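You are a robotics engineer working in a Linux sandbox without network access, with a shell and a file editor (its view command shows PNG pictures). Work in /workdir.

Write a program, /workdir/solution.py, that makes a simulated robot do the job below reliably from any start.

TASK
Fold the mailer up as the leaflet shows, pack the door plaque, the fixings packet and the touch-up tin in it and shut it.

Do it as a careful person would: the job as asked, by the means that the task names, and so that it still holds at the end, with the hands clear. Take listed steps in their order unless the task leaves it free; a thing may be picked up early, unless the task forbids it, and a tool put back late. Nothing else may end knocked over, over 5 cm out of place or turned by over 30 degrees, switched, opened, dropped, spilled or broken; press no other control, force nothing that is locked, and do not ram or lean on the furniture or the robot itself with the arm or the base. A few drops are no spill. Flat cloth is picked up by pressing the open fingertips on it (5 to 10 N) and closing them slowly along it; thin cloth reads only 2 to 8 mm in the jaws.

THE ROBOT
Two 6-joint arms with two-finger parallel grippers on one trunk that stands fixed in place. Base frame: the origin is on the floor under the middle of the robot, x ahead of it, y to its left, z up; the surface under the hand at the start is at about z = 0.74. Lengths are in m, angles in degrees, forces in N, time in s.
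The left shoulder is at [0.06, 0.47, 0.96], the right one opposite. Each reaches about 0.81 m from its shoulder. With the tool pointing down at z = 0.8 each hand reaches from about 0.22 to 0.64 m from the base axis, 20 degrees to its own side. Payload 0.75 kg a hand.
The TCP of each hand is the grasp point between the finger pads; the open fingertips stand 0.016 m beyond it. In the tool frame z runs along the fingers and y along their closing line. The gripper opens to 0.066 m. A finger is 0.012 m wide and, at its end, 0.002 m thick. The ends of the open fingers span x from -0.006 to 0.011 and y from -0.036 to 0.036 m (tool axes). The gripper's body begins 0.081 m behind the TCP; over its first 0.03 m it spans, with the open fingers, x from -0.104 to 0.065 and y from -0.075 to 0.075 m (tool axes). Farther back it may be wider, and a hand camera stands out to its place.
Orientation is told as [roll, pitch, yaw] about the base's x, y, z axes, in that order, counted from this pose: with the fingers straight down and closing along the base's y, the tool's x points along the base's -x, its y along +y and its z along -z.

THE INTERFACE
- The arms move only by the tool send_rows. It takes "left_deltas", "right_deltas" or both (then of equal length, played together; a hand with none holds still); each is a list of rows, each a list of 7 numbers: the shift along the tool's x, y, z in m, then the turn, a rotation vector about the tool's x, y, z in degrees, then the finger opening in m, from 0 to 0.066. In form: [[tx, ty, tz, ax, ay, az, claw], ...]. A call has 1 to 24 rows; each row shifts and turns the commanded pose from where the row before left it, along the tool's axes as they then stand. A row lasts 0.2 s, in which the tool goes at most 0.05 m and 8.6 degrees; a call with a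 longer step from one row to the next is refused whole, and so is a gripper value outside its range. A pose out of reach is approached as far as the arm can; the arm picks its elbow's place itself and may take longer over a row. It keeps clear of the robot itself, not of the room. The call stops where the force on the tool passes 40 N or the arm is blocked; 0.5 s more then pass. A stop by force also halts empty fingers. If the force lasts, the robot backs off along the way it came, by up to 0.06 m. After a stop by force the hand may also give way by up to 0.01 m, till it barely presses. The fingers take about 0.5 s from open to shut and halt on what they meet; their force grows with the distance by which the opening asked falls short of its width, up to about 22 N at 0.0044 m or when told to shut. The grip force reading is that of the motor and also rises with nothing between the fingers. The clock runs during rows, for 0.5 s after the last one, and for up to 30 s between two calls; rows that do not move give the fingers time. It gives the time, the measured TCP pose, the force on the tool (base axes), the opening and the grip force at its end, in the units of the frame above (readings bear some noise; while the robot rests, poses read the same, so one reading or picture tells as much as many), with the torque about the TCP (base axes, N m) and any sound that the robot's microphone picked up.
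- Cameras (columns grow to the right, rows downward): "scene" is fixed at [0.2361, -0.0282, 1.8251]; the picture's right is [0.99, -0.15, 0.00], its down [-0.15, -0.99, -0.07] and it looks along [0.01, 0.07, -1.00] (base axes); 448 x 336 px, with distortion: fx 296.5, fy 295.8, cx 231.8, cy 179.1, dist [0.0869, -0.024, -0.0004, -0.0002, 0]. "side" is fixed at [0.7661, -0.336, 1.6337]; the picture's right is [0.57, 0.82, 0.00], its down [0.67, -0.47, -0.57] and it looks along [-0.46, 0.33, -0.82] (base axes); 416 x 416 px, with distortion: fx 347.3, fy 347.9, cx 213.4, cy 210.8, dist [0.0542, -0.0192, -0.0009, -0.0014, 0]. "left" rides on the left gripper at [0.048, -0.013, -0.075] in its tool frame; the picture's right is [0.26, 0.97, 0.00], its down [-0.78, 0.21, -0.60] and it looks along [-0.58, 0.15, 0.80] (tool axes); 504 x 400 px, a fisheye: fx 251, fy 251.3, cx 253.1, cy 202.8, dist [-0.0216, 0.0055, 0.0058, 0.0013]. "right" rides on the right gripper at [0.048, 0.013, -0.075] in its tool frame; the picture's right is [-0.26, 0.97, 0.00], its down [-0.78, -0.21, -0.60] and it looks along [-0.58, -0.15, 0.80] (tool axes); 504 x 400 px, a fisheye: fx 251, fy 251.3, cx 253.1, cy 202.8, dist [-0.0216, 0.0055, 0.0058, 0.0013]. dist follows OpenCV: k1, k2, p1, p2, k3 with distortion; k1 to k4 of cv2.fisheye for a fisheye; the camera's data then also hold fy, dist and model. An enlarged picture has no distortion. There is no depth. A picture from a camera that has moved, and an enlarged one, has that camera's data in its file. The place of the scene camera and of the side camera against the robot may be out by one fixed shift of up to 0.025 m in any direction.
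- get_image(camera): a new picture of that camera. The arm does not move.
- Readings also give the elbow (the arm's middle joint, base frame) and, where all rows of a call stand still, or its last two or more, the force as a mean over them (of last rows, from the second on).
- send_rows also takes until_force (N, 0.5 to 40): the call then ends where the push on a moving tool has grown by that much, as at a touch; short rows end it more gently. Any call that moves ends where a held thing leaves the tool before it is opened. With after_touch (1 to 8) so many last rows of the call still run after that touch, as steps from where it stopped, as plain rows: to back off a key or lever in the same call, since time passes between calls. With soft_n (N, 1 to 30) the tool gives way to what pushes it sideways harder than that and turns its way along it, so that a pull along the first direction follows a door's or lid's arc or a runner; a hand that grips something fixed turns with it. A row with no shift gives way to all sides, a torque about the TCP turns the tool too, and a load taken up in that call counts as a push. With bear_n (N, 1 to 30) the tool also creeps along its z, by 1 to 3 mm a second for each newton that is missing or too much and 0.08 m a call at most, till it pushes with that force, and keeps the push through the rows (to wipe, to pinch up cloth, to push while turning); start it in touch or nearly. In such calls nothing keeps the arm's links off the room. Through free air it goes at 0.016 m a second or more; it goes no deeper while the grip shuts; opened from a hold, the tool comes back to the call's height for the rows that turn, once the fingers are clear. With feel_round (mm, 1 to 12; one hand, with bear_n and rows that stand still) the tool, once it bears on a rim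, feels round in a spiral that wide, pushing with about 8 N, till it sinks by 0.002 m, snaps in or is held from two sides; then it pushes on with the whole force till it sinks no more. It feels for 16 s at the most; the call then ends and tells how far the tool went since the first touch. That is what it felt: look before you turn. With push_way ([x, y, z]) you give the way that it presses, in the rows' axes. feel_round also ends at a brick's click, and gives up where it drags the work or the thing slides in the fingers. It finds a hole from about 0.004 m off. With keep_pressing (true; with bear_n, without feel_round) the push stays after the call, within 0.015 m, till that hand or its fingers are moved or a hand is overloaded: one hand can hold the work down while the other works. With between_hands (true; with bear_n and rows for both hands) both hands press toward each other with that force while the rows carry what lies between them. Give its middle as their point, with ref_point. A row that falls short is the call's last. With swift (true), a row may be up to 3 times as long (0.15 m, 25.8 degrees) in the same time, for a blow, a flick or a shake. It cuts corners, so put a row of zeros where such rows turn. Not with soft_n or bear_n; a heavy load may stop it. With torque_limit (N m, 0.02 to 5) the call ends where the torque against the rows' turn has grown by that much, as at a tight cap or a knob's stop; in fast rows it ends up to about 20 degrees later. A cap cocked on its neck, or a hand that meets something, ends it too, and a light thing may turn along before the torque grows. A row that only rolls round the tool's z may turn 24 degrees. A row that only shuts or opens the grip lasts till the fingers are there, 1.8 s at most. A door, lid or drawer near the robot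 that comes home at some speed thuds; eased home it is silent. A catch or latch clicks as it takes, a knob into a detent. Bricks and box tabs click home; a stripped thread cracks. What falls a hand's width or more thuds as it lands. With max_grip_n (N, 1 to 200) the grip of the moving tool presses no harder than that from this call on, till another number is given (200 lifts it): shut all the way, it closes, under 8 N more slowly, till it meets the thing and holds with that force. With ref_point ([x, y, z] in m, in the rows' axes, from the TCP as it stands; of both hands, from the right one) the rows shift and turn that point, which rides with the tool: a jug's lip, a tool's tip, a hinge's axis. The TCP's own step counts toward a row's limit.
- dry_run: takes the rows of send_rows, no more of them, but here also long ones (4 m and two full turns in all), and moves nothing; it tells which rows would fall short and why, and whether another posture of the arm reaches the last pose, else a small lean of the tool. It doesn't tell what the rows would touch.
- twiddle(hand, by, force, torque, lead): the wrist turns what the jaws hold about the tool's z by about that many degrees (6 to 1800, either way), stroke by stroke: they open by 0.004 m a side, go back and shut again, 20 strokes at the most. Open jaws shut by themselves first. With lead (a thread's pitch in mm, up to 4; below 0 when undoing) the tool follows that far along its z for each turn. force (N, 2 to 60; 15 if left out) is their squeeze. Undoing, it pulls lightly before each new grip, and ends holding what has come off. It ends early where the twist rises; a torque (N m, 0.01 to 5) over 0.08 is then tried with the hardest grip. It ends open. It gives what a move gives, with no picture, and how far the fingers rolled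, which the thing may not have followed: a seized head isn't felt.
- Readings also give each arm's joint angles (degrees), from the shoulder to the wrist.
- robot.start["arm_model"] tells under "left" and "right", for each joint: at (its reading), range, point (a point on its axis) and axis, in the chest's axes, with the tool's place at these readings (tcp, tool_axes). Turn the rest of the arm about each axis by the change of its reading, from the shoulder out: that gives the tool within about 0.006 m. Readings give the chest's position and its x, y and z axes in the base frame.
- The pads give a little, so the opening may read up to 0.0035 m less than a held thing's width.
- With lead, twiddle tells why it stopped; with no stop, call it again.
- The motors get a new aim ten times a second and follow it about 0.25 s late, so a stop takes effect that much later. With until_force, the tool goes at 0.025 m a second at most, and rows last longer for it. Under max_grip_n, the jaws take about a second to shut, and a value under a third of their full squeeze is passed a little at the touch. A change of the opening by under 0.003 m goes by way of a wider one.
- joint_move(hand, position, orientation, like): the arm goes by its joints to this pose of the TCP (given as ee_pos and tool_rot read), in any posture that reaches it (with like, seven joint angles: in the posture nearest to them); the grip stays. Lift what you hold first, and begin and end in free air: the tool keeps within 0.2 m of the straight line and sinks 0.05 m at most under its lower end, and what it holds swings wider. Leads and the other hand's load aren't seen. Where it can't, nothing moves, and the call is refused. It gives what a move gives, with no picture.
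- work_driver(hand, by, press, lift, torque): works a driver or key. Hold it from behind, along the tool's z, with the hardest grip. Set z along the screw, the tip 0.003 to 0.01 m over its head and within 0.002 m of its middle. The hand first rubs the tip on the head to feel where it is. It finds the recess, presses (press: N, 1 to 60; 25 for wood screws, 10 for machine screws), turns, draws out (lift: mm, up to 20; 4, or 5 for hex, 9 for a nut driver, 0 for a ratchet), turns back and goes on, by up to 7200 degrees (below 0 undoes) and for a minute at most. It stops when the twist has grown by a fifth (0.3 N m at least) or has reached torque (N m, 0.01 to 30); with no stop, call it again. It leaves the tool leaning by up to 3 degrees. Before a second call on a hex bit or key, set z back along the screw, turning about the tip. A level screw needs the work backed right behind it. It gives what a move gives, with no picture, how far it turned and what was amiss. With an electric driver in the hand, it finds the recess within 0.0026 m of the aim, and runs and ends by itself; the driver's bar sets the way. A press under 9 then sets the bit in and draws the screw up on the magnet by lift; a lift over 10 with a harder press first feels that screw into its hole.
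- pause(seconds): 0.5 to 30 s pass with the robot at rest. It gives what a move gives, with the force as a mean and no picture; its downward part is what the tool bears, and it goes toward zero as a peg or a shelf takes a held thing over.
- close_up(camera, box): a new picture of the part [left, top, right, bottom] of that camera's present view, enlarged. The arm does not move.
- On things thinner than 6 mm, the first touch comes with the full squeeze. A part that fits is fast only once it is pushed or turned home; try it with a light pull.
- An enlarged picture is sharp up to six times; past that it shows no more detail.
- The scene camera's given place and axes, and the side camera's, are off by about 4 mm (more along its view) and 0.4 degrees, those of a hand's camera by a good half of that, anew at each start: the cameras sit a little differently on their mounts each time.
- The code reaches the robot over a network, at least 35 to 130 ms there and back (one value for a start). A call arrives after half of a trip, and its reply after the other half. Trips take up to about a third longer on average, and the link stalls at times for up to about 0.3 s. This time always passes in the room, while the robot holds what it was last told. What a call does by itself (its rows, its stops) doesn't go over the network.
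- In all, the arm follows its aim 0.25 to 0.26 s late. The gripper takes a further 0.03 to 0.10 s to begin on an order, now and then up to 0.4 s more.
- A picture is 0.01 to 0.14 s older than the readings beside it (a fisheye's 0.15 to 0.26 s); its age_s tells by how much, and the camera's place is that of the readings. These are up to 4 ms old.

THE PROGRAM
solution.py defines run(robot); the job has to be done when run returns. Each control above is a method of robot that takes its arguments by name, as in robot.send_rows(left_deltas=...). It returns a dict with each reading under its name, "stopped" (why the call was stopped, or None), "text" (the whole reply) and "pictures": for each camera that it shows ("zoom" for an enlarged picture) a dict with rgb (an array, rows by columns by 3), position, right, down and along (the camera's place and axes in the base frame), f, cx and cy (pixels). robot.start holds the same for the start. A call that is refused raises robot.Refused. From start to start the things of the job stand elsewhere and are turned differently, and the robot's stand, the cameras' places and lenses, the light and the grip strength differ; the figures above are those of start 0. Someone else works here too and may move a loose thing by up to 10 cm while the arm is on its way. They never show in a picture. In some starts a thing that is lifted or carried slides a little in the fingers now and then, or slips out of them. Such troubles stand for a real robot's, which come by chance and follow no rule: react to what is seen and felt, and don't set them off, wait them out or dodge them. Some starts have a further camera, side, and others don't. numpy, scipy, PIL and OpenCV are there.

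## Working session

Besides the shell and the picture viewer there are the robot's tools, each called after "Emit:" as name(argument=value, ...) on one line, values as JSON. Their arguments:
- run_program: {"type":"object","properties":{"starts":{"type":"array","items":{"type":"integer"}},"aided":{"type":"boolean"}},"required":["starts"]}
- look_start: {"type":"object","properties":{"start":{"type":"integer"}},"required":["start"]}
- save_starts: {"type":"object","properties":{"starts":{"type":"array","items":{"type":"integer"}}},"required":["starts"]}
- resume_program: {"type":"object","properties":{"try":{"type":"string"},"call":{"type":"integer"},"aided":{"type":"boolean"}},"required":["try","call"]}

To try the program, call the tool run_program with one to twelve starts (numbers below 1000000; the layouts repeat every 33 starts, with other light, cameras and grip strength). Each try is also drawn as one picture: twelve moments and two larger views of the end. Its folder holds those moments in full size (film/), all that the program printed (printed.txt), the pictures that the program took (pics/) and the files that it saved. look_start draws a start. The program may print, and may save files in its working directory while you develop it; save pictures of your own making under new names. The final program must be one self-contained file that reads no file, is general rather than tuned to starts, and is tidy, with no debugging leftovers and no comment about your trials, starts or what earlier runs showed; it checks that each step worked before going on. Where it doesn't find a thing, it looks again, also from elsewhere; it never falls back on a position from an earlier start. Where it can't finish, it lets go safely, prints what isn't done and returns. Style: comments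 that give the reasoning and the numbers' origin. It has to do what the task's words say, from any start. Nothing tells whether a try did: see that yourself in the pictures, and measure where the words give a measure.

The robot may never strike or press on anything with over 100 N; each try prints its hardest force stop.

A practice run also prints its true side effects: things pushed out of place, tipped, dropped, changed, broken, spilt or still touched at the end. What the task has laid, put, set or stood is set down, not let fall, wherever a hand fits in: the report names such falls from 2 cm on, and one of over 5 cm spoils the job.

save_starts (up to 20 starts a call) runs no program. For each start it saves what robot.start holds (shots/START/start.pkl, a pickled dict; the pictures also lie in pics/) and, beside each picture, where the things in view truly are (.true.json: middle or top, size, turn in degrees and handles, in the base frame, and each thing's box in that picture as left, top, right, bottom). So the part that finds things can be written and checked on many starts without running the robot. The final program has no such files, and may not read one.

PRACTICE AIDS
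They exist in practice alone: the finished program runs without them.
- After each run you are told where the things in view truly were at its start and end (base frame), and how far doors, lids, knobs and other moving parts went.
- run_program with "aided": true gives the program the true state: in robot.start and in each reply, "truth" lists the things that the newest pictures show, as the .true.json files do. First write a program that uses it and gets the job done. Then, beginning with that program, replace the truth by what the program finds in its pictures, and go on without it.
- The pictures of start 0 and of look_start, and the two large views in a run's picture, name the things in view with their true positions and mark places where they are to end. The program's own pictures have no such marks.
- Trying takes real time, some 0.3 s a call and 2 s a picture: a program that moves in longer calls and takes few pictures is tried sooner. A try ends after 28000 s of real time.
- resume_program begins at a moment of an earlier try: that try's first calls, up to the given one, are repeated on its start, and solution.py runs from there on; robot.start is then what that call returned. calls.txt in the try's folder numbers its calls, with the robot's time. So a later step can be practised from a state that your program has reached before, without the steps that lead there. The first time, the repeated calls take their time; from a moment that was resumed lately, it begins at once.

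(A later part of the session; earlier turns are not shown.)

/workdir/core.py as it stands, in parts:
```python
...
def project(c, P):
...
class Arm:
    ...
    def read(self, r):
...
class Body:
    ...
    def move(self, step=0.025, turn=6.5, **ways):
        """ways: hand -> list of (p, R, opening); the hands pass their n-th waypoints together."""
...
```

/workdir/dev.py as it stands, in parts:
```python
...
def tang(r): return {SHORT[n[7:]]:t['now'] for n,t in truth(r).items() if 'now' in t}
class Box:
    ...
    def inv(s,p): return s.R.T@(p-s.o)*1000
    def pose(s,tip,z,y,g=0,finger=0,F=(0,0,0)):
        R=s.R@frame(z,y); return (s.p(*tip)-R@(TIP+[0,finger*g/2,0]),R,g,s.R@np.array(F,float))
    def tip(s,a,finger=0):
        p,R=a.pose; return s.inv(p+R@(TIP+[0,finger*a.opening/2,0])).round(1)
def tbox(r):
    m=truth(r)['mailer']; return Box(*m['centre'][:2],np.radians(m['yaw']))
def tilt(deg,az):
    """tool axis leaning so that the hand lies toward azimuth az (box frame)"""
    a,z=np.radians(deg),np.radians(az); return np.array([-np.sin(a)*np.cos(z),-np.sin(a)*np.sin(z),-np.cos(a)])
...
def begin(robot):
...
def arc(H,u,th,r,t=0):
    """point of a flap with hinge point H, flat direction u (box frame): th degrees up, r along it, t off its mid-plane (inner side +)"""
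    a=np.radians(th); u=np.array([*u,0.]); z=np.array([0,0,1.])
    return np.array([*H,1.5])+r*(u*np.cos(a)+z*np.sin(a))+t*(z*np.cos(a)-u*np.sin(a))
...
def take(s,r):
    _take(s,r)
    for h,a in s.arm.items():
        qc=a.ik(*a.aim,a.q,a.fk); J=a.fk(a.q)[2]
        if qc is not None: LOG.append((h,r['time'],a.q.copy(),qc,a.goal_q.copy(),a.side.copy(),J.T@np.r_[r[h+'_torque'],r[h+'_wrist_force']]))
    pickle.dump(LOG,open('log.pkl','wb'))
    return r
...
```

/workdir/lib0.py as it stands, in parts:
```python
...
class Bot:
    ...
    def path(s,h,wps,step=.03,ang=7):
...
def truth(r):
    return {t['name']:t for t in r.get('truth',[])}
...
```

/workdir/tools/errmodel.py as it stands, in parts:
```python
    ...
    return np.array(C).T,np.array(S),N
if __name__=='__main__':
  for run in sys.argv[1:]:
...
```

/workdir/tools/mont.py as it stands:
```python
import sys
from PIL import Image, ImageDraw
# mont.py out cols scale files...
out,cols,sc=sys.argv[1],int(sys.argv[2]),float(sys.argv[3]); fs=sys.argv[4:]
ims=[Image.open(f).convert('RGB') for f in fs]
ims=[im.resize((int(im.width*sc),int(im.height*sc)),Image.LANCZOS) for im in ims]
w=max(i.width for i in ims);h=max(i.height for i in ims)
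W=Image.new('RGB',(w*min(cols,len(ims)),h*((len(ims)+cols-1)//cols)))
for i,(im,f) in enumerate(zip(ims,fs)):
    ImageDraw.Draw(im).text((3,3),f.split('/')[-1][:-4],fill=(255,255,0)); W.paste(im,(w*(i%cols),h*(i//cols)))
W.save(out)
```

Emit:
run_program(starts=[27], aided=true)

```text
start 27: the program ran to its end; ended at 17 s after 21 calls; force stops 0; side effects: mailer left side is still touched; picture: runs/031_start27/film.png
truly, at the start (base frame, m): mailer middle [0.324, -0.002, 0.741], turned -87.0 degrees; door plaque middle [0.3, 0.336, 0.748], turned 127.0 degrees; mailer inside top [0.328, -0.002, 0.743], turned -87.0 degrees; fixings packet middle [0.381, -0.291, 0.748], turned 132.0 degrees; touch-up tin middle [0.486, -0.314, 0.748], turned -162.0 degrees; mailer left back ear middle [0.403, 0.116, 0.741], turned to 0.0 degrees (shut 90.0, open 0.0); mailer left lid wing middle [0.49, 0.112, 0.741], turned to 0.0 degrees (shut 90.0, open 0.0); mailer left outer wall middle [0.317, 0.124, 0.741], turned to -0.0 degrees (shut 90.0, open 0.0); mailer left wall top middle [0.316, 0.16, 0.741], turned to 0.0 degrees (shut 90.0, open 0.0); mailer back wall middle [0.41, 0.002, 0.741], turned to -0.0 degrees (shut 90.0, open 0.0); mailer left inner wall middle [0.314, 0.195, 0.741], turned to 0.0 degrees (shut 90.0, open 0.0); mailer lid middle [0.495, 0.006, 0.741], turned to -0.0 degrees (shut 90.0, open 0.0); mailer left front ear middle [0.233, 0.107, 0.741], turned to -0.0 degrees (shut 90.0, open 0.0); mailer tuck flap middle [0.576, 0.011, 0.741], turned to -0.0 degrees (shut 90.0, open 0.0); mailer front wall middle [0.238, -0.006, 0.741], turned to 0.0 degrees (shut 90.0, open 0.0); mailer right back ear middle [0.414, -0.111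, 0.741], turned to 0.0 degrees (shut 90.0, open 0.0)
truly, at the end (base frame, m): mailer middle [0.324, -0.004, 0.741], turned -87.0 degrees; door plaque middle [0.3, 0.336, 0.748], turned 127.0 degrees; mailer inside top [0.328, -0.004, 0.743], turned -87.0 degrees; fixings packet middle [0.381, -0.291, 0.748], turned 132.0 degrees; touch-up tin middle [0.486, -0.314, 0.748], turned -162.0 degrees; mailer left wall top middle [0.315, 0.158, 0.741], turned to 0.8 degrees (shut 90.0, open 0.0); mailer left outer wall middle [0.317, 0.122, 0.741], turned to -0.0 degrees (shut 90.0, open 0.0); mailer left inner wall middle [0.314, 0.193, 0.742], turned to -0.0 degrees (shut 90.0, open 0.0); mailer left back ear middle [0.403, 0.114, 0.742], turned to 0.0 degrees (shut 90.0, open 0.0); mailer left front ear middle [0.233, 0.105, 0.742], turned to 0.0 degrees (shut 90.0, open 0.0); mailer back wall middle [0.41, 0.0, 0.741], turned to 0.0 degrees (shut 90.0, open 0.0); mailer left lid wing middle [0.489, 0.111, 0.742], turned to 0.0 degrees (shut 90.0, open 0.0); mailer front wall middle [0.238, -0.008, 0.742], turned to 0.0 degrees (shut 90.0, open 0.0); mailer lid middle [0.495, 0.005, 0.742], turned to -0.0 degrees (shut 90.0, open 0.0); mailer right back ear middle [0.414, -0.113, 0.742], turned to 0.0 degrees (shut 90.0, open 0.0); mailer right outer wall middle [0.33, -0.13, 0.742], turned to 0.0 degrees (shut 90.0, open 0.0)
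truly, parts that move: mailer left back ear turns from 90 (shut) to 0 (open) degrees: 0 at the start, 0 to 0 on the way, 0 at the end; mailer left lid wing turns from 90 (shut) to 0 (open) degrees: 0 at the start, 0 to 0 on the way, 0 at the end; mailer left outer wall turns from 90 (shut) to 0 (open) degrees: -0 at the start, -0.1 to -0 on the way, -0 at the end; mailer left wall top turns from 90 (shut) to 0 (open) degrees: 0 at the start, 0 to 0.8 on the way, 0.8 at the end; mailer back wall turns from 90 (shut) to 0 (open) degrees: -0 at the start, -0 to -0 on the way, 0 at the end; mailer left inner wall turns from 90 (shut) to 0 (open) degrees: 0 at the start, 0 to 0 on the way, -0 at the end; mailer lid turns from 90 (shut) to 0 (open) degrees: -0 at the start, -0 to -0 on the way, -0 at the end; mailer left front ear turns from 90 (shut) to 0 (open) degrees: -0 at the start, -0 to -0 on the way, 0 at the end
down 9.1 [-230.9   -1.     0.2] [-0.1, 0.5, -0.0] [ 1. -0.  1.] [1.  1.  0.5] [-2.7  5.3 12.1]
in 10.2 [-227.    -0.8    0.6] [-0.1, 0.5, -0.0] [ 1. -0.  1.] [ 1.  1. -1.] [-10.7  14.8   9.8]
in 11.3 [-225.7   -0.2    1.1] [-0.1, 0.7, -0.0] [ 1. -0.  1.] [ 1. -1. -1.] [-0.8  9.3 -6.8]
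0 12.2 [-225.8   -0.2    1.3] [-0.1, 0.8, -0.0] [ 2. -0.  1.] [ 1. -1. -1.] [ -1.6   9.3 -12.1]
4 13.2 [-226.3   -1.     2.8] [-0.1, 0.8, -0.0] [ 2. -0.  1.] [ 1.  -1.  -0.8] [  3.7   5.2 -16.9]
10 14.3 [-226.8   -1.5    8.4] [-0.1, 0.8, -0.0] [ 2. -0.  1.] [ 1. -1. -1.] [  0.7   5.5 -16.7]
20 15.6 [-226.5   -2.3   16.9] [-0.0, 0.8, -0.0] [ 2. -0.  1.] [ 1. -1. -1.] [  1.1   8.8 -18.1]
30 17.0 [-226.6   -3.3   22.3] [-0.0, 0.8, -0.0] [ 2. -0.  1.] [ 1. -1. -1.] [  1.8   9.6 -23.8]
```

```bash
cd /workdir; python3 tools/mont.py view/a.png 4 .7 runs/031_start27/pics/*zoom.png
```

```text
(no output)
```

View /workdir/view/a.png

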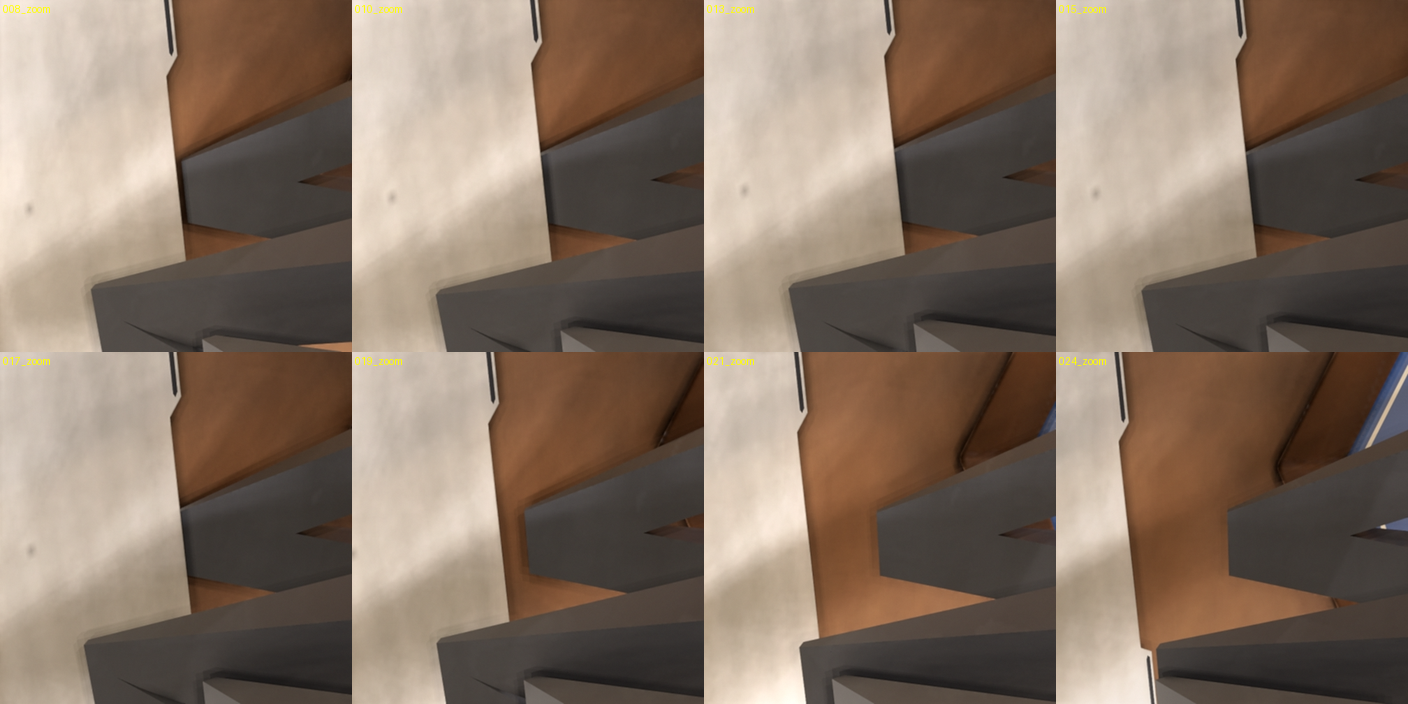

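```bash
cd /workdir; cat > solution.py <<'EOF'
import sys; sys.path.insert(0,'/workdir')
from dev import *
def run(robot):
    B,box=begin(robot); a=B.arm['left']; b=B.arm['right']
    H=lambda h,F=0:box.pose((-100,0,h),tilt(32,-10),[0,1,0],F=(0,0,-F))
    B.move(right=[H(60),H(30)],left=[box.pose((-235,0,50),tilt(20,180),[-1,0,0],.04,1)],free=True); robot.get_image(camera='scene'); robot.get_image(camera='side')
    B.move(right=[H(10)],free=True); B.move(right=[H(4),H(4,12)],step=.004)
    for l,g,N,D in((0,.04,5,4),(8,.04,5,4),(16,.04,5,4),(25,.04,5,4),(35,.04,5,4),(43,.04,5,4),(26,0,5,4),(40,0,5,4),(8,.04,2,3),(25,.04,2,3),(8,.04,10,4),(25,.04,10,4)):
        e=-226.8+(tbox(B.reply).o-box.o)@box.R[:,0]*1e3
        L=lambda p,F=(0,0,0):box.pose(p,tilt(l,180),[-1,0,0],g,1,F)
        B.move(left=[L((e-6,0,20))],free=True); B.move(left=[L((e-5,0,6)),L((e-4,0,1)),L((e-4,0,1),(0,0,-D))],step=.005); s=f'l{l} g{g} N{N} down {box.tip(a,1)[2]}'
        B.move(left=[L((e+1,0,1),(N,0,-D))],step=.003); s+=f' in {(box.tip(a,1)-[e,0,0]).round(1)}'
        A=lambda t:L(arc((e+63.8,0),(-1,0),t,63,-.5),(N*np.cos(np.radians(t)),0,1-N*np.sin(np.radians(t))))
        for ts in((0,3,6),(10,14,18)):
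            B.move(left=[A(t) for t in ts]); t=tang(B.reply); o,tp,i=np.radians(np.cumsum([t.get(k,0) for k in('outerL','topL','innerL')])); z=65*np.sin(o)+6.9*np.sin(tp)+61.6*np.sin(i)
            s+=f' | X{box.tip(a,1)[0]-e:.1f} z{z:.1f} h{box.tip(a,1)[2]-z:.1f}'
        print(s)
        B.move(left=[L((e-10,0,20))])
EOF
```

```text
(no output)
```

Emit:
run_program(starts=[27], aided=true)

```text
start 27: the program ran to its end; ended at 103 s after 78 calls; force stops 0; side effects: mailer left side is still touched; picture: runs/032_start27/film.png
truly, at the start (base frame, m): mailer middle [0.324, -0.002, 0.741], turned -87.0 degrees; door plaque middle [0.3, 0.336, 0.748], turned 127.0 degrees; mailer inside top [0.328, -0.002, 0.743], turned -87.0 degrees; fixings packet middle [0.381, -0.291, 0.748], turned 132.0 degrees; touch-up tin middle [0.486, -0.314, 0.748], turned -162.0 degrees; mailer left back ear middle [0.403, 0.116, 0.741], turned to 0.0 degrees (shut 90.0, open 0.0); mailer left lid wing middle [0.49, 0.112, 0.741], turned to 0.0 degrees (shut 90.0, open 0.0); mailer left outer wall middle [0.317, 0.124, 0.741], turned to -0.0 degrees (shut 90.0, open 0.0); mailer left wall top middle [0.316, 0.16, 0.741], turned to 0.0 degrees (shut 90.0, open 0.0); mailer back wall middle [0.41, 0.002, 0.741], turned to -0.0 degrees (shut 90.0, open 0.0); mailer left inner wall middle [0.314, 0.195, 0.741], turned to 0.0 degrees (shut 90.0, open 0.0); mailer lid middle [0.495, 0.006, 0.741], turned to -0.0 degrees (shut 90.0, open 0.0); mailer left front ear middle [0.233, 0.107, 0.741], turned to -0.0 degrees (shut 90.0, open 0.0); mailer tuck flap middle [0.576, 0.011, 0.741], turned to -0.0 degrees (shut 90.0, open 0.0); mailer front wall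 middle [0.238, -0.006, 0.741], turned to 0.0 degrees (shut 90.0, open 0.0); mailer right back ear middle [0.414, -0.111, 0.741], turned to 0.0 degrees (shut 90.0, open 0.0)
truly, at the end (base frame, m): mailer middle [0.322, -0.007, 0.742], turned -88.0 degrees; door plaque middle [0.3, 0.336, 0.748], turned 127.0 degrees; mailer inside top [0.326, -0.006, 0.743], turned -88.0 degrees; fixings packet middle [0.381, -0.291, 0.748], turned 132.0 degrees; touch-up tin middle [0.486, -0.314, 0.748], turned -162.0 degrees; mailer left outer wall middle [0.318, 0.119, 0.741], turned to 0.1 degrees (shut 90.0, open 0.0); mailer left inner wall middle [0.316, 0.191, 0.742], turned to 0.3 degrees (shut 90.0, open 0.0); mailer left wall top middle [0.317, 0.155, 0.742], turned to 0.3 degrees (shut 90.0, open 0.0); mailer left back ear middle [0.404, 0.11, 0.742], turned to 0.2 degrees (shut 90.0, open 0.0); mailer left front ear middle [0.234, 0.105, 0.742], turned to 0.2 degrees (shut 90.0, open 0.0); mailer back wall middle [0.408, -0.004, 0.742], turned to 0.0 degrees (shut 90.0, open 0.0); mailer front wall middle [0.236, -0.009, 0.742], turned to 0.0 degrees (shut 90.0, open 0.0); mailer left lid wing middle [0.49, 0.104, 0.742], turned to 0.1 degrees (shut 90.0, open 0.0); mailer lid middle [0.493, -0.002, 0.742], turned to -0.0 degrees (shut 90.0, open 0.0); mailer right outer wall middle [0.325, -0.132, 0.742], turned to -0.1 degrees (shut 90.0, open 0.0); mailer right back ear middle [0.41, -0.118, 0.742], turned to -0.0 degrees (shut 90.0, open 0.0)
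truly, parts that move: mailer left back ear turns from 90 (shut) to 0 (open) degrees: 0 at the start, 0 to 0.2 on the way, 0.2 at the end; mailer left lid wing turns from 90 (shut) to 0 (open) degrees: 0 at the start, 0 to 0.1 on the way, 0.1 at the end; mailer left outer wall turns from 90 (shut) to 0 (open) degrees: -0 at the start, -0 to 0.3 on the way, 0.1 at the end; mailer left wall top turns from 90 (shut) to 0 (open) degrees: 0 at the start, -0.1 to 10.8 on the way, 0.3 at the end; mailer back wall turns from 90 (shut) to 0 (open) degrees: -0 at the start, -0 to -0 on the way, 0 at the end; mailer left inner wall turns from 90 (shut) to 0 (open) degrees: 0 at the start, 0 to 10.8 on the way, 0.3 at the end; mailer lid turns from 90 (shut) to 0 (open) degrees: -0 at the start, -0 to -0 on the way, -0 at the end; mailer left front ear turns from 90 (shut) to 0 (open) degrees: -0 at the start, -0 to 0.2 on the way, 0.2 at the end
l0 g0.04 N5 down 2.3 in [8.6 0.3 3. ] | X11.5 z0.0 h11.5 | X11.0 z0.0 h22.9
l8 g0.04 N5 down 0.4 in [ 0.6 -0.4  1.2] | X6.5 z2.4 h9.7 | X10.1 z2.4 h21.1
l16 g0.04 N5 down 1.5 in [ 1.  -1.1  0.7] | X1.6 z7.8 h-0.1 | X4.0 z20.1 h-0.1
l25 g0.04 N5 down 1.5 in [ 0.4 -0.7  0.8] | X1.1 z6.9 h0.8 | X3.4 z20.6 h0.8
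l35 g0.04 N5 down 0.6 in [-0.1 -1.   1. ] | X0.4 z6.6 h1.6 | X4.1 z21.3 h2.6
l43 g0.04 N5 down 1.0 in [-1.4 -0.8  1.1] | X0.9 z6.8 h1.6 | X4.2 z22.1 h1.8
l26 g0 N5 down 0.6 in [-0.8 -2.2  0. ] | X-0.3 z5.7 h1.1 | X9.0 z2.4 h20.9
l40 g0 N5 down 0.4 in [ 0.8 -2.9  0.2] | X1.5 z9.9 h-2.9 | X4.7 z24.0 h-2.6
l8 g0.04 N2 down -0.2 in [-2.4 -0.1 -0.3] | X0.0 z8.1 h0.1 | X3.0 z21.6 h1.0
l25 g0.04 N2 down 0.4 in [-3.  -0.4  0.3] | X4.6 z1.6 h9.0 | X6.7 z1.6 h21.5
l8 g0.04 N10 down -0.3 in [0.6 0.4 0.9] | X0.8 z9.2 h-1.0 | X3.6 z21.7 h-0.7
l25 g0.04 N10 down 0.7 in [0.6 0.1 1.2] | X0.9 z6.0 h1.0 | X12.9 z0.9 h23.2
```

```bash
cd /workdir; cat > solution.py <<'EOF'
import sys; sys.path.insert(0,'/workdir')
from dev import *
def run(robot):
    B,box=begin(robot); sd=robot.start['pictures']['side']; a=B.arm['left']
    H=lambda h,F=0:box.pose((10,0,h),tilt(35,-10),[0,1,0],F=(0,0,-F))
    L=lambda p,l=25,g=.04,F=(0,0,0):box.pose(p,tilt(l,180),[-1,0,0],g,1,F)
    def st(tag):
        m=truth(B.reply).get('mailer',{}); t=tang(B.reply)
        print(tag,B.reply['time'],box.tip(a,1),[t.get(k) for k in('outerL','topL','innerL')],box.inv(np.array(m['centre'])).round(0),m['tilt'],np.degrees(a.goal_q+a.bend-a.q)[0].round(2))
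    B.move(right=[H(60),H(30)],left=[L((-235,0,60)),L((-235,0,30))],free=True); robot.get_image(camera='scene'); robot.get_image(camera='side')
    B.move(right=[H(10)],left=[L((-233,0,8),15)],free=True); B.move(right=[H(4),H(4,12)],step=.004)
    N=5
    def approach():
        B.move(left=[L((-232,0,4),15),L((-231,0,0),15),L((-231,0,0),15,F=(0,0,-5)),None,None],step=.004)
        B.move(left=[L((-226,0,0),15,F=(N+2,0,-5)),None],step=.003); st('in')
    A=lambda t,N=N,l=15:L(arc((-163,0),(-1,0),t,63,-.5),l,F=(N*np.cos(np.radians(t)),0,1-N*np.sin(np.radians(t))))
    approach(); B.move(left=[A(0),A(3),A(6),A(9)]); st(9)
    B.move(left=[A(6),A(4,2),L((-231,0,5),15)],step=.003); st('let go')
    approach()
    B.move(left=[A(t,4,15+t*.7) for t in(0,3,6,9,12,16,20,25,30)]); st(30)
    B.move(left=[A(t,2,38) for t in(35,40,45)]); st(45)
    B.take(robot.pause(seconds=5)); st('held')
    B.move(left=[A(30,0,38),A(15,0,38),L((-240,0,15),35)],step=.01); st('off')
    B.move(left=[L((-240,0,7),35),L((-212,0,7),35)],step=.01); st('under')
    A=lambda t,r=50:L(arc((-93.3,0),(-1,0),t,r,-1.5),35,.0)
    B.move(left=[L(arc((-93.3,0),(-1,0),t,112,-1.5),35,.04) for t in(10,20,30,40,50,60,65)]); st('65')
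    B.move(left=[A(58,90),A(65,55)]); st('down')
    for t,w in((95,0),(95,3),(95,10),(95,25),(120,0),(120,10)):
        B.move(left=[A(u,55) for u in np.linspace(45,t,8)[1:]]); st(t)
        if w: B.take(robot.pause(seconds=w))
        B.move(left=[A(u,55) for u in np.linspace(t,40,8)[1:]]); st('   back')
    B.take(robot.pause(seconds=20)); st('wait')
EOF
```

```text
(no output)
```

Emit:
run_program(starts=[27], aided=true)

```text
start 27: the program ran to its end; ended at 130 s after 36 calls; force stops 1, the hardest at 40 N; side effects: mailer is still touched; picture: runs/033_start27/film.png
truly, at the start (base frame, m): mailer middle [0.324, -0.002, 0.741], turned -87.0 degrees; door plaque middle [0.3, 0.336, 0.748], turned 127.0 degrees; mailer inside top [0.328, -0.002, 0.743], turned -87.0 degrees; fixings packet middle [0.381, -0.291, 0.748], turned 132.0 degrees; touch-up tin middle [0.486, -0.314, 0.748], turned -162.0 degrees; mailer left back ear middle [0.403, 0.116, 0.741], turned to 0.0 degrees (shut 90.0, open 0.0); mailer left lid wing middle [0.49, 0.112, 0.741], turned to 0.0 degrees (shut 90.0, open 0.0); mailer left outer wall middle [0.317, 0.124, 0.741], turned to -0.0 degrees (shut 90.0, open 0.0); mailer left wall top middle [0.316, 0.16, 0.741], turned to 0.0 degrees (shut 90.0, open 0.0); mailer back wall middle [0.41, 0.002, 0.741], turned to -0.0 degrees (shut 90.0, open 0.0); mailer left inner wall middle [0.314, 0.195, 0.741], turned to 0.0 degrees (shut 90.0, open 0.0); mailer lid middle [0.495, 0.006, 0.741], turned to -0.0 degrees (shut 90.0, open 0.0); mailer left front ear middle [0.233, 0.107, 0.741], turned to -0.0 degrees (shut 90.0, open 0.0); mailer tuck flap middle [0.576, 0.011, 0.741], turned to -0.0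 degrees (shut 90.0, open 0.0); mailer front wall middle [0.238, -0.006, 0.741], turned to 0.0 degrees (shut 90.0, open 0.0); mailer right back ear middle [0.414, -0.111, 0.741], turned to 0.0 degrees (shut 90.0, open 0.0)
truly, at the end (base frame, m): mailer middle [0.328, -0.014, 0.741], turned -88.0 degrees; door plaque middle [0.3, 0.336, 0.748], turned 127.0 degrees; mailer inside top [0.332, -0.014, 0.743], turned -88.0 degrees; fixings packet middle [0.381, -0.291, 0.748], turned 132.0 degrees; touch-up tin middle [0.486, -0.314, 0.748], turned -162.0 degrees; mailer left wall top middle [0.322, 0.147, 0.746], turned to 0.8 degrees (shut 90.0, open 0.0); mailer left inner wall middle [0.321, 0.182, 0.75], turned to 0.8 degrees (shut 90.0, open 0.0); mailer left outer wall middle [0.324, 0.111, 0.744], turned to 4.0 degrees (shut 90.0, open 0.0); mailer front wall middle [0.242, -0.018, 0.742], turned to 0.3 degrees (shut 90.0, open 0.0); mailer back wall middle [0.415, -0.011, 0.741], turned to -0.0 degrees (shut 90.0, open 0.0); mailer left front ear middle [0.239, 0.096, 0.742], turned to 0.3 degrees (shut 90.0, open 0.0); mailer left back ear middle [0.409, 0.103, 0.742], turned to 0.3 degrees (shut 90.0, open 0.0); mailer right outer wall middle [0.333, -0.14, 0.742], turned to 0.1 degrees (shut 90.0, open 0.0); mailer right front ear middle [0.248, -0.132, 0.742], turned to 0.0 degrees (shut 90.0, open 0.0); mailer right back ear middle [0.418, -0.125, 0.742], turned to 0.2 degrees (shut 90.0, open 0.0); mailer right wall top middle [0.335, -0.176, 0.742], turned to 0.0 degrees (shut 90.0, open 0.0)
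truly, parts that move: mailer left back ear turns from 90 (shut) to 0 (open) degrees: 0 at the start, 0 to 0.4 on the way, 0.3 at the end; mailer left lid wing turns from 90 (shut) to 0 (open) degrees: 0 at the start, 0 to 0 on the way, 0 at the end; mailer left outer wall turns from 90 (shut) to 0 (open) degrees: -0 at the start, -0 to 16.3 on the way, 4 at the end; mailer left wall top turns from 90 (shut) to 0 (open) degrees: 0 at the start, 0 to 10.3 on the way, 0.8 at the end; mailer back wall turns from 90 (shut) to 0 (open) degrees: -0 at the start, -0 to 0.1 on the way, -0 at the end; mailer left inner wall turns from 90 (shut) to 0 (open) degrees: 0 at the start, 0 to 9.4 on the way, 0.8 at the end; mailer lid turns from 90 (shut) to 0 (open) degrees: -0 at the start, -0 to -0 on the way, -0 at the end; mailer left front ear turns from 90 (shut) to 0 (open) degrees: -0 at the start, -0 to 0.4 on the way, 0.3 at the end
in 12.2 [-226.4    0.4    0.2] [0.0, -0.0, -0.0] [0. 0. 1.] 0 0.72
9 14.0 [-226.     0.8   11.2] [2.3, 2.4, 2.2] [0. 0. 1.] 0 0.48
let go 15.7 [-229.2   -0.4    6.3] [0.4, 0.9, 1.0] [ 1. -0.  1.] 0 -0.19
in 19.0 [-225.5    0.7    0.2] [0.2, 0.9, 1.0] [ 1. -0.  1.] 0 0.55
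30 21.9 [-216.3   -0.8   33.7] [10.2, 7.3, 6.6] [ 1. -0.  1.] 0 0.11
45 23.1 [-207.3    1.    47.9] [14.9, 10.3, 9.4] [ 1. -0.  1.] 0 0.19
held 28.6 [-205.2    2.    49.8] [16.3, 10.2, 9.4] [ 1. -0.  1.] 0 -0.06
off 30.4 [-238.9    1.1   17. ] [3.3, 0.8, 0.9] [ 1. -0.  1.] 0 0.04
under 31.8 [-224.7    3.1    2.2] [0.0, 0.6, 0.8] [ 2. -0.  1.] 0 1.46
   >> 32.9 ['stopped in row 3 (right hand): the force on the tool passed its limit at 40 N (the readings are from after the stop); the commanded pose is now the measured one']
65 32.9 [-218.6    6.6   12.5] [4.0, 0.8, 0.9] [10.  3.  1.] 0 0.0
down 34.7 [-123.4   -2.7   42.5] [4.1, 0.8, 0.9] [13.  4.  2.] 0 0.38
95 36.7 [-94.7  -2.4  45.9] [4.1, 0.8, 0.9] [13.  4.  1.] 0 0.08
   back 38.8 [-142.2   -2.9   25.2] [4.1, 0.8, 0.9] [13.  4.  1.] 0 0.46
95 40.8 [-94.8  -3.   45.9] [4.1, 0.8, 0.9] [13.  4.  1.] 0 -0.11
   back 46.6 [-142.5   -2.7   26.4] [4.1, 0.8, 0.9] [13.  4.  1.] 0 0.38
95 48.6 [-95.   -2.9  45. ] [4.1, 0.8, 0.9] [12.  4.  1.] 0 0.06
   back 61.1 [-141.    -2.    26.6] [4.1, 0.8, 0.9] [12.  3.  1.] 0 0.23
95 63.2 [-95.2  -0.9  46.2] [4.1, 0.8, 0.9] [12.  3.  1.] 0 0.21
   back 90.8 [-141.3   -2.7   26.1] [4.1, 0.8, 0.9] [12.  3.  1.] 0 0.18
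120 92.8 [-72.5  -1.9  38.1] [4.1, 0.8, 0.9] [12.  3.  1.] 0 0.16
   back 94.8 [-141.3   -1.7   26.5] [4.1, 0.8, 0.9] [12.  3.  1.] 0 0.31
120 96.8 [-72.1  -2.1  38.2] [4.1, 0.8, 0.9] [12.  3.  1.] 0 0.17
   back 109.4 [-143.    -3.    26.5] [4.1, 0.8, 0.8] [12.  3.  1.] 0 0.35
wait 130.0 [-145.7   -5.5   23.3] [4.0, 0.8, 0.8] [12.  3.  1.] 0 0.46
```

```bash
cd /workdir; head -9 runs/033_start27/printed.txt
```

```text
in 12.2 [-226.4    0.4    0.2] [0.0, -0.0, -0.0] [0. 0. 1.] 0 0.72
9 14.0 [-226.     0.8   11.2] [2.3, 2.4, 2.2] [0. 0. 1.] 0 0.48
let go 15.7 [-229.2   -0.4    6.3] [0.4, 0.9, 1.0] [ 1. -0.  1.] 0 -0.19
in 19.0 [-225.5    0.7    0.2] [0.2, 0.9, 1.0] [ 1. -0.  1.] 0 0.55
30 21.9 [-216.3   -0.8   33.7] [10.2, 7.3, 6.6] [ 1. -0.  1.] 0 0.11
45 23.1 [-207.3    1.    47.9] [14.9, 10.3, 9.4] [ 1. -0.  1.] 0 0.19
held 28.6 [-205.2    2.    49.8] [16.3, 10.2, 9.4] [ 1. -0.  1.] 0 -0.06
off 30.4 [-238.9    1.1   17. ] [3.3, 0.8, 0.9] [ 1. -0.  1.] 0 0.04
under 31.8 [-224.7    3.1    2.2] [0.0, 0.6, 0.8] [ 2. -0.  1.] 0 1.46
```

```bash
cd /workdir; python3 - <<'EOF'
s=open('solution.py').read()
a=s.index("    B.move(left=[A(t,4,15+t*.7)"); b=s.index("    B.move(left=[A(58,90)")
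s=s[:a]+'''    B.move(left=[L(arc((-93.3,0),(-1,0),t,132.5-t*.2,-.5),min(15+t*1.2,38),F=(n*np.cos(np.radians(t)),0,1-n*np.sin(np.radians(t)))) for t,n in((0,4),(2,4),(4,4),(7,4),(10,3),(15,2),(20,1),(30,0),(40,0),(50,0),(60,0),(65,0))]); st(65)
    A=lambda t,r=50:L(arc((-93.3,0),(-1,0),t,r,-1.5),35,.0)
'''+s[b:]
s=s.replace("tilt(35,-10)","tilt(28,-10)").replace("(10,0,h)","(25,0,h)").replace("H(4,12)","H(4,10)")
open('solution.py','w').write(s)
EOF
```

```text
(no output)
```

Emit:
run_program(starts=[27], aided=true)

```text
start 27: the program ran to its end; ended at 118 s after 31 calls; force stops 0; side effects: mailer is still touched; picture: runs/034_start27/film.png
truly, at the start (base frame, m): mailer middle [0.324, -0.002, 0.741], turned -87.0 degrees; door plaque middle [0.3, 0.336, 0.748], turned 127.0 degrees; mailer inside top [0.328, -0.002, 0.743], turned -87.0 degrees; fixings packet middle [0.381, -0.291, 0.748], turned 132.0 degrees; touch-up tin middle [0.486, -0.314, 0.748], turned -162.0 degrees; mailer left back ear middle [0.403, 0.116, 0.741], turned to 0.0 degrees (shut 90.0, open 0.0); mailer left lid wing middle [0.49, 0.112, 0.741], turned to 0.0 degrees (shut 90.0, open 0.0); mailer left outer wall middle [0.317, 0.124, 0.741], turned to -0.0 degrees (shut 90.0, open 0.0); mailer left wall top middle [0.316, 0.16, 0.741], turned to 0.0 degrees (shut 90.0, open 0.0); mailer back wall middle [0.41, 0.002, 0.741], turned to -0.0 degrees (shut 90.0, open 0.0); mailer left inner wall middle [0.314, 0.195, 0.741], turned to 0.0 degrees (shut 90.0, open 0.0); mailer lid middle [0.495, 0.006, 0.741], turned to -0.0 degrees (shut 90.0, open 0.0); mailer left front ear middle [0.233, 0.107, 0.741], turned to -0.0 degrees (shut 90.0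, open 0.0); mailer tuck flap middle [0.576, 0.011, 0.741], turned to -0.0 degrees (shut 90.0, open 0.0); mailer front wall middle [0.238, -0.006, 0.741], turned to 0.0 degrees (shut 90.0, open 0.0); mailer right back ear middle [0.414, -0.111, 0.741], turned to 0.0 degrees (shut 90.0, open 0.0)
truly, at the end (base frame, m): mailer middle [0.336, -0.066, 0.741], turned -82.0 degrees; door plaque middle [0.3, 0.336, 0.748], turned 127.0 degrees; mailer inside top [0.34, -0.065, 0.743], turned -82.0 degrees; fixings packet middle [0.389, -0.329, 0.748], turned 120.0 degrees; touch-up tin middle [0.486, -0.314, 0.748], turned -162.0 degrees; mailer left wall top middle [0.313, 0.088, 0.766], turned to 71.9 degrees (shut 90.0, open 0.0); mailer left inner wall middle [0.313, 0.084, 0.801], turned to 5.5 degrees (shut 90.0, open 0.0); mailer front wall middle [0.25, -0.078, 0.742], turned to 0.1 degrees (shut 90.0, open 0.0); mailer left outer wall middle [0.317, 0.057, 0.752], turned to 18.5 degrees (shut 90.0, open 0.0); mailer back wall middle [0.421, -0.053, 0.741], turned to -0.0 degrees (shut 90.0, open 0.0); mailer left front ear middle [0.235, 0.034, 0.742], turned to 0.0 degrees (shut 90.0, open 0.0); mailer left back ear middle [0.403, 0.059, 0.742], turned to 0.0 degrees (shut 90.0, open 0.0); mailer right outer wall middle [0.354, -0.19, 0.741], turned to -0.0 degrees (shut 90.0, open 0.0); mailer right front ear middle [0.268, -0.191, 0.742], turned to 0.0 degrees (shut 90.0, open 0.0); mailer right back ear middle [0.436, -0.166, 0.742], turned to 0.0 degrees (shut 90.0, open 0.0); mailer lid middle [0.505, -0.041, 0.741], turned to 0.0 degrees (shut 90.0, open 0.0)
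truly, parts that move: mailer left back ear turns from 90 (shut) to 0 (open) degrees: 0 at the start, 0 to 0 on the way, 0 at the end; mailer left lid wing turns from 90 (shut) to 0 (open) degrees: 0 at the start, 0 to 0 on the way, 0 at the end; mailer left outer wall turns from 90 (shut) to 0 (open) degrees: -0 at the start, -0 to 58.5 on the way, 18.5 at the end; mailer left wall top turns from 90 (shut) to 0 (open) degrees: 0 at the start, 0 to 122.7 on the way, 71.9 at the end; mailer back wall turns from 90 (shut) to 0 (open) degrees: -0 at the start, -0 to -0 on the way, -0 at the end; mailer left inner wall turns from 90 (shut) to 0 (open) degrees: 0 at the start, 0 to 16.1 on the way, 5.5 at the end; mailer lid turns from 90 (shut) to 0 (open) degrees: -0 at the start, -0 to -0 on the way, 0 at the end; mailer left front ear turns from 90 (shut) to 0 (open) degrees: -0 at the start, -0 to -0 on the way, 0 at the end
in 11.9 [-227.     0.1    0.3] [0.0, -0.0, -0.0] [0. 0. 1.] 0 0.63
9 13.7 [-226.2    1.    11.1] [2.4, 2.1, 2.0] [0. 0. 1.] 0 0.44
let go 15.3 [-229.     0.5    6.4] [0.2, 0.9, 1.0] [0. 0. 1.] 0 -0.17
in 18.8 [-225.9    0.1    0.2] [0.2, 0.9, 1.0] [0. 0. 1.] 0 0.62
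65 22.2 [-144.2    1.7  111.7] [58.5, 8.3, 7.6] [1. 1. 1.] 0 -0.01
down 23.6 [-114.3    1.3   56.3] [-0.0, 114.2, 16.1] [1. 1. 1.] 0 -0.33
   >> 24.8 ['stopped in row 3 (left hand): the held thing left the tool; the commanded pose is now the measured one']
95 24.8 [-113.7    2.4   59.5] [3.5, 114.3, 13.4] [0. 1. 1.] 0 0.0
   back 26.8 [-137.2   -1.    32.8] [0.0, 116.2, 10.6] [1. 1. 1.] 0 0.02
95 28.8 [-93.    0.3  52.4] [38.8, 122.4, 10.8] [2. 2. 1.] 0 0.09
   back 34.5 [-138.9   -0.8   33.1] [0.1, 113.2, 8.8] [2. 2. 1.] 0 0.26
95 36.6 [-91.5  -0.3  52.8] [35.5, 122.4, 10.2] [5. 2. 1.] 0 -0.12
   back 49.1 [-138.    -1.7   31.5] [3.3, 91.2, 6.1] [18.  4.  2.] 0 0.18
95 51.2 [-91.7  -2.2  52.7] [21.8, 80.3, 6.0] [56.  6.  2.] 0 -0.22
   back 78.7 [-138.7   -1.4   32.4] [18.6, 71.9, 5.5] [59.  8.  1.] 0 0.16
120 80.8 [-70.1   0.1  44.7] [24.9, 115.4, 8.6] [60.  8.  1.] 0 0.11
   back 82.8 [-137.4   -0.5   32.8] [18.5, 71.9, 5.5] [62.  8.  2.] 0 0.12
120 84.8 [-69.7   1.   45.6] [23.0, 112.0, 8.3] [62.  8.  2.] 0 0.1
   back 97.7 [-136.8   -1.9   31.1] [18.5, 71.9, 5.5] [65.  9.  1.] 0 -0.01
wait 118.3 [-139.4   -4.8   28.2] [18.5, 71.9, 5.5] [65.  9.  1.] 0 -0.07
```

```bash
cd /workdir; cat tools/rect.py | head -30; cat > tools/top.py <<'EOF'
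import sys,pickle,json; sys.path.insert(0,'/workdir')
from core import *
def top(c,s=2.5,z=.74):
    x,y=np.mgrid[.85:.15:-s/1e3,.55:-.55:-s/1e3]; uv=project(c,np.c_[x.ravel(),y.ravel(),np.full(x.size,z)]).astype(np.float32).reshape(*x.shape,2)
    return cv2.remap(c['rgb'],uv,None,cv2.INTER_LINEAR)
if __name__=='__main__':
    ims=[]
    for n in sys.argv[1:]:
        im=top(pickle.load(open(f'shots/{n}/start.pkl','rb'))['pictures']['scene'],3)
        for x in(.2,.4,.6): im[int((.85-x)/.003),::4]=(0,255,0)
        for y in(-.2,0,.2): im[::4,int((.55-y)/.003)]=(0,255,0)
        cv2.putText(im,n,(3,15),0,.5,(255,255,0)); ims.append(im)
    cv2.imwrite('view/a.png',np.vstack([np.hstack(ims[i:i+4]) for i in range(0,len(ims),4)])[...,::-1])
EOF
python3 tools/top.py 0 1 2 3 4 5 6 7 8 9 10 11 12 13 14 22
```

```text
import sys; sys.path.insert(0,'/workdir')
from lib0 import *
import json
def loadpic(f):
    c=json.load(open(f[:-4]+'.json')); c={k:(np.array(v) if isinstance(v,list) else v) for k,v in c.items()}
    c['rgb']=cv2.imread(f)[:,:,::-1].copy(); return c
def rectify(c,o,ax,ay,xr,yr,ppm,grid=10,lab=20):
    xs=np.arange(xr[0],xr[1],1/ppm); ys=np.arange(yr[1],yr[0],-1/ppm)
    X,Y=np.meshgrid(xs,ys); P=o+(X.reshape(-1,1)*ax+Y.reshape(-1,1)*ay)/1000
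    uv=project(c,P).astype(np.float32).reshape(*X.shape,2)
    im=cv2.remap(c['rgb'],uv[...,0],uv[...,1],cv2.INTER_CUBIC)
    if grid:
      ov=im.copy()
      for x in range(int(np.ceil(xr[0]/grid))*grid,int(xr[1]),grid):
        u=int(round((x-xr[0])*ppm)); cv2.line(ov,(u,0),(u,len(ys)),(0,255,255) if x%50 else (0,0,255),1)
        if x%lab==0: cv2.putText(im,str(x),(u,12),0,.4,(255,0,255)); cv2.putText(ov,str(x),(u,12),0,.4,(255,0,255))
      for y in range(int(np.ceil(yr[0]/grid))*grid,int(yr[1]),grid):
        v=int(round((yr[1]-y)*ppm)); cv2.line(ov,(0,v),(len(xs),v),(0,255,255) if y%50 else (0,0,255),1)
        if y%lab==0: cv2.putText(im,str(y),(0,v),0,.4,(255,0,255)); cv2.putText(ov,str(y),(0,v),0,.4,(255,0,255))
      im=cv2.addWeighted(im,.7,ov,.3,0)
    return im
```

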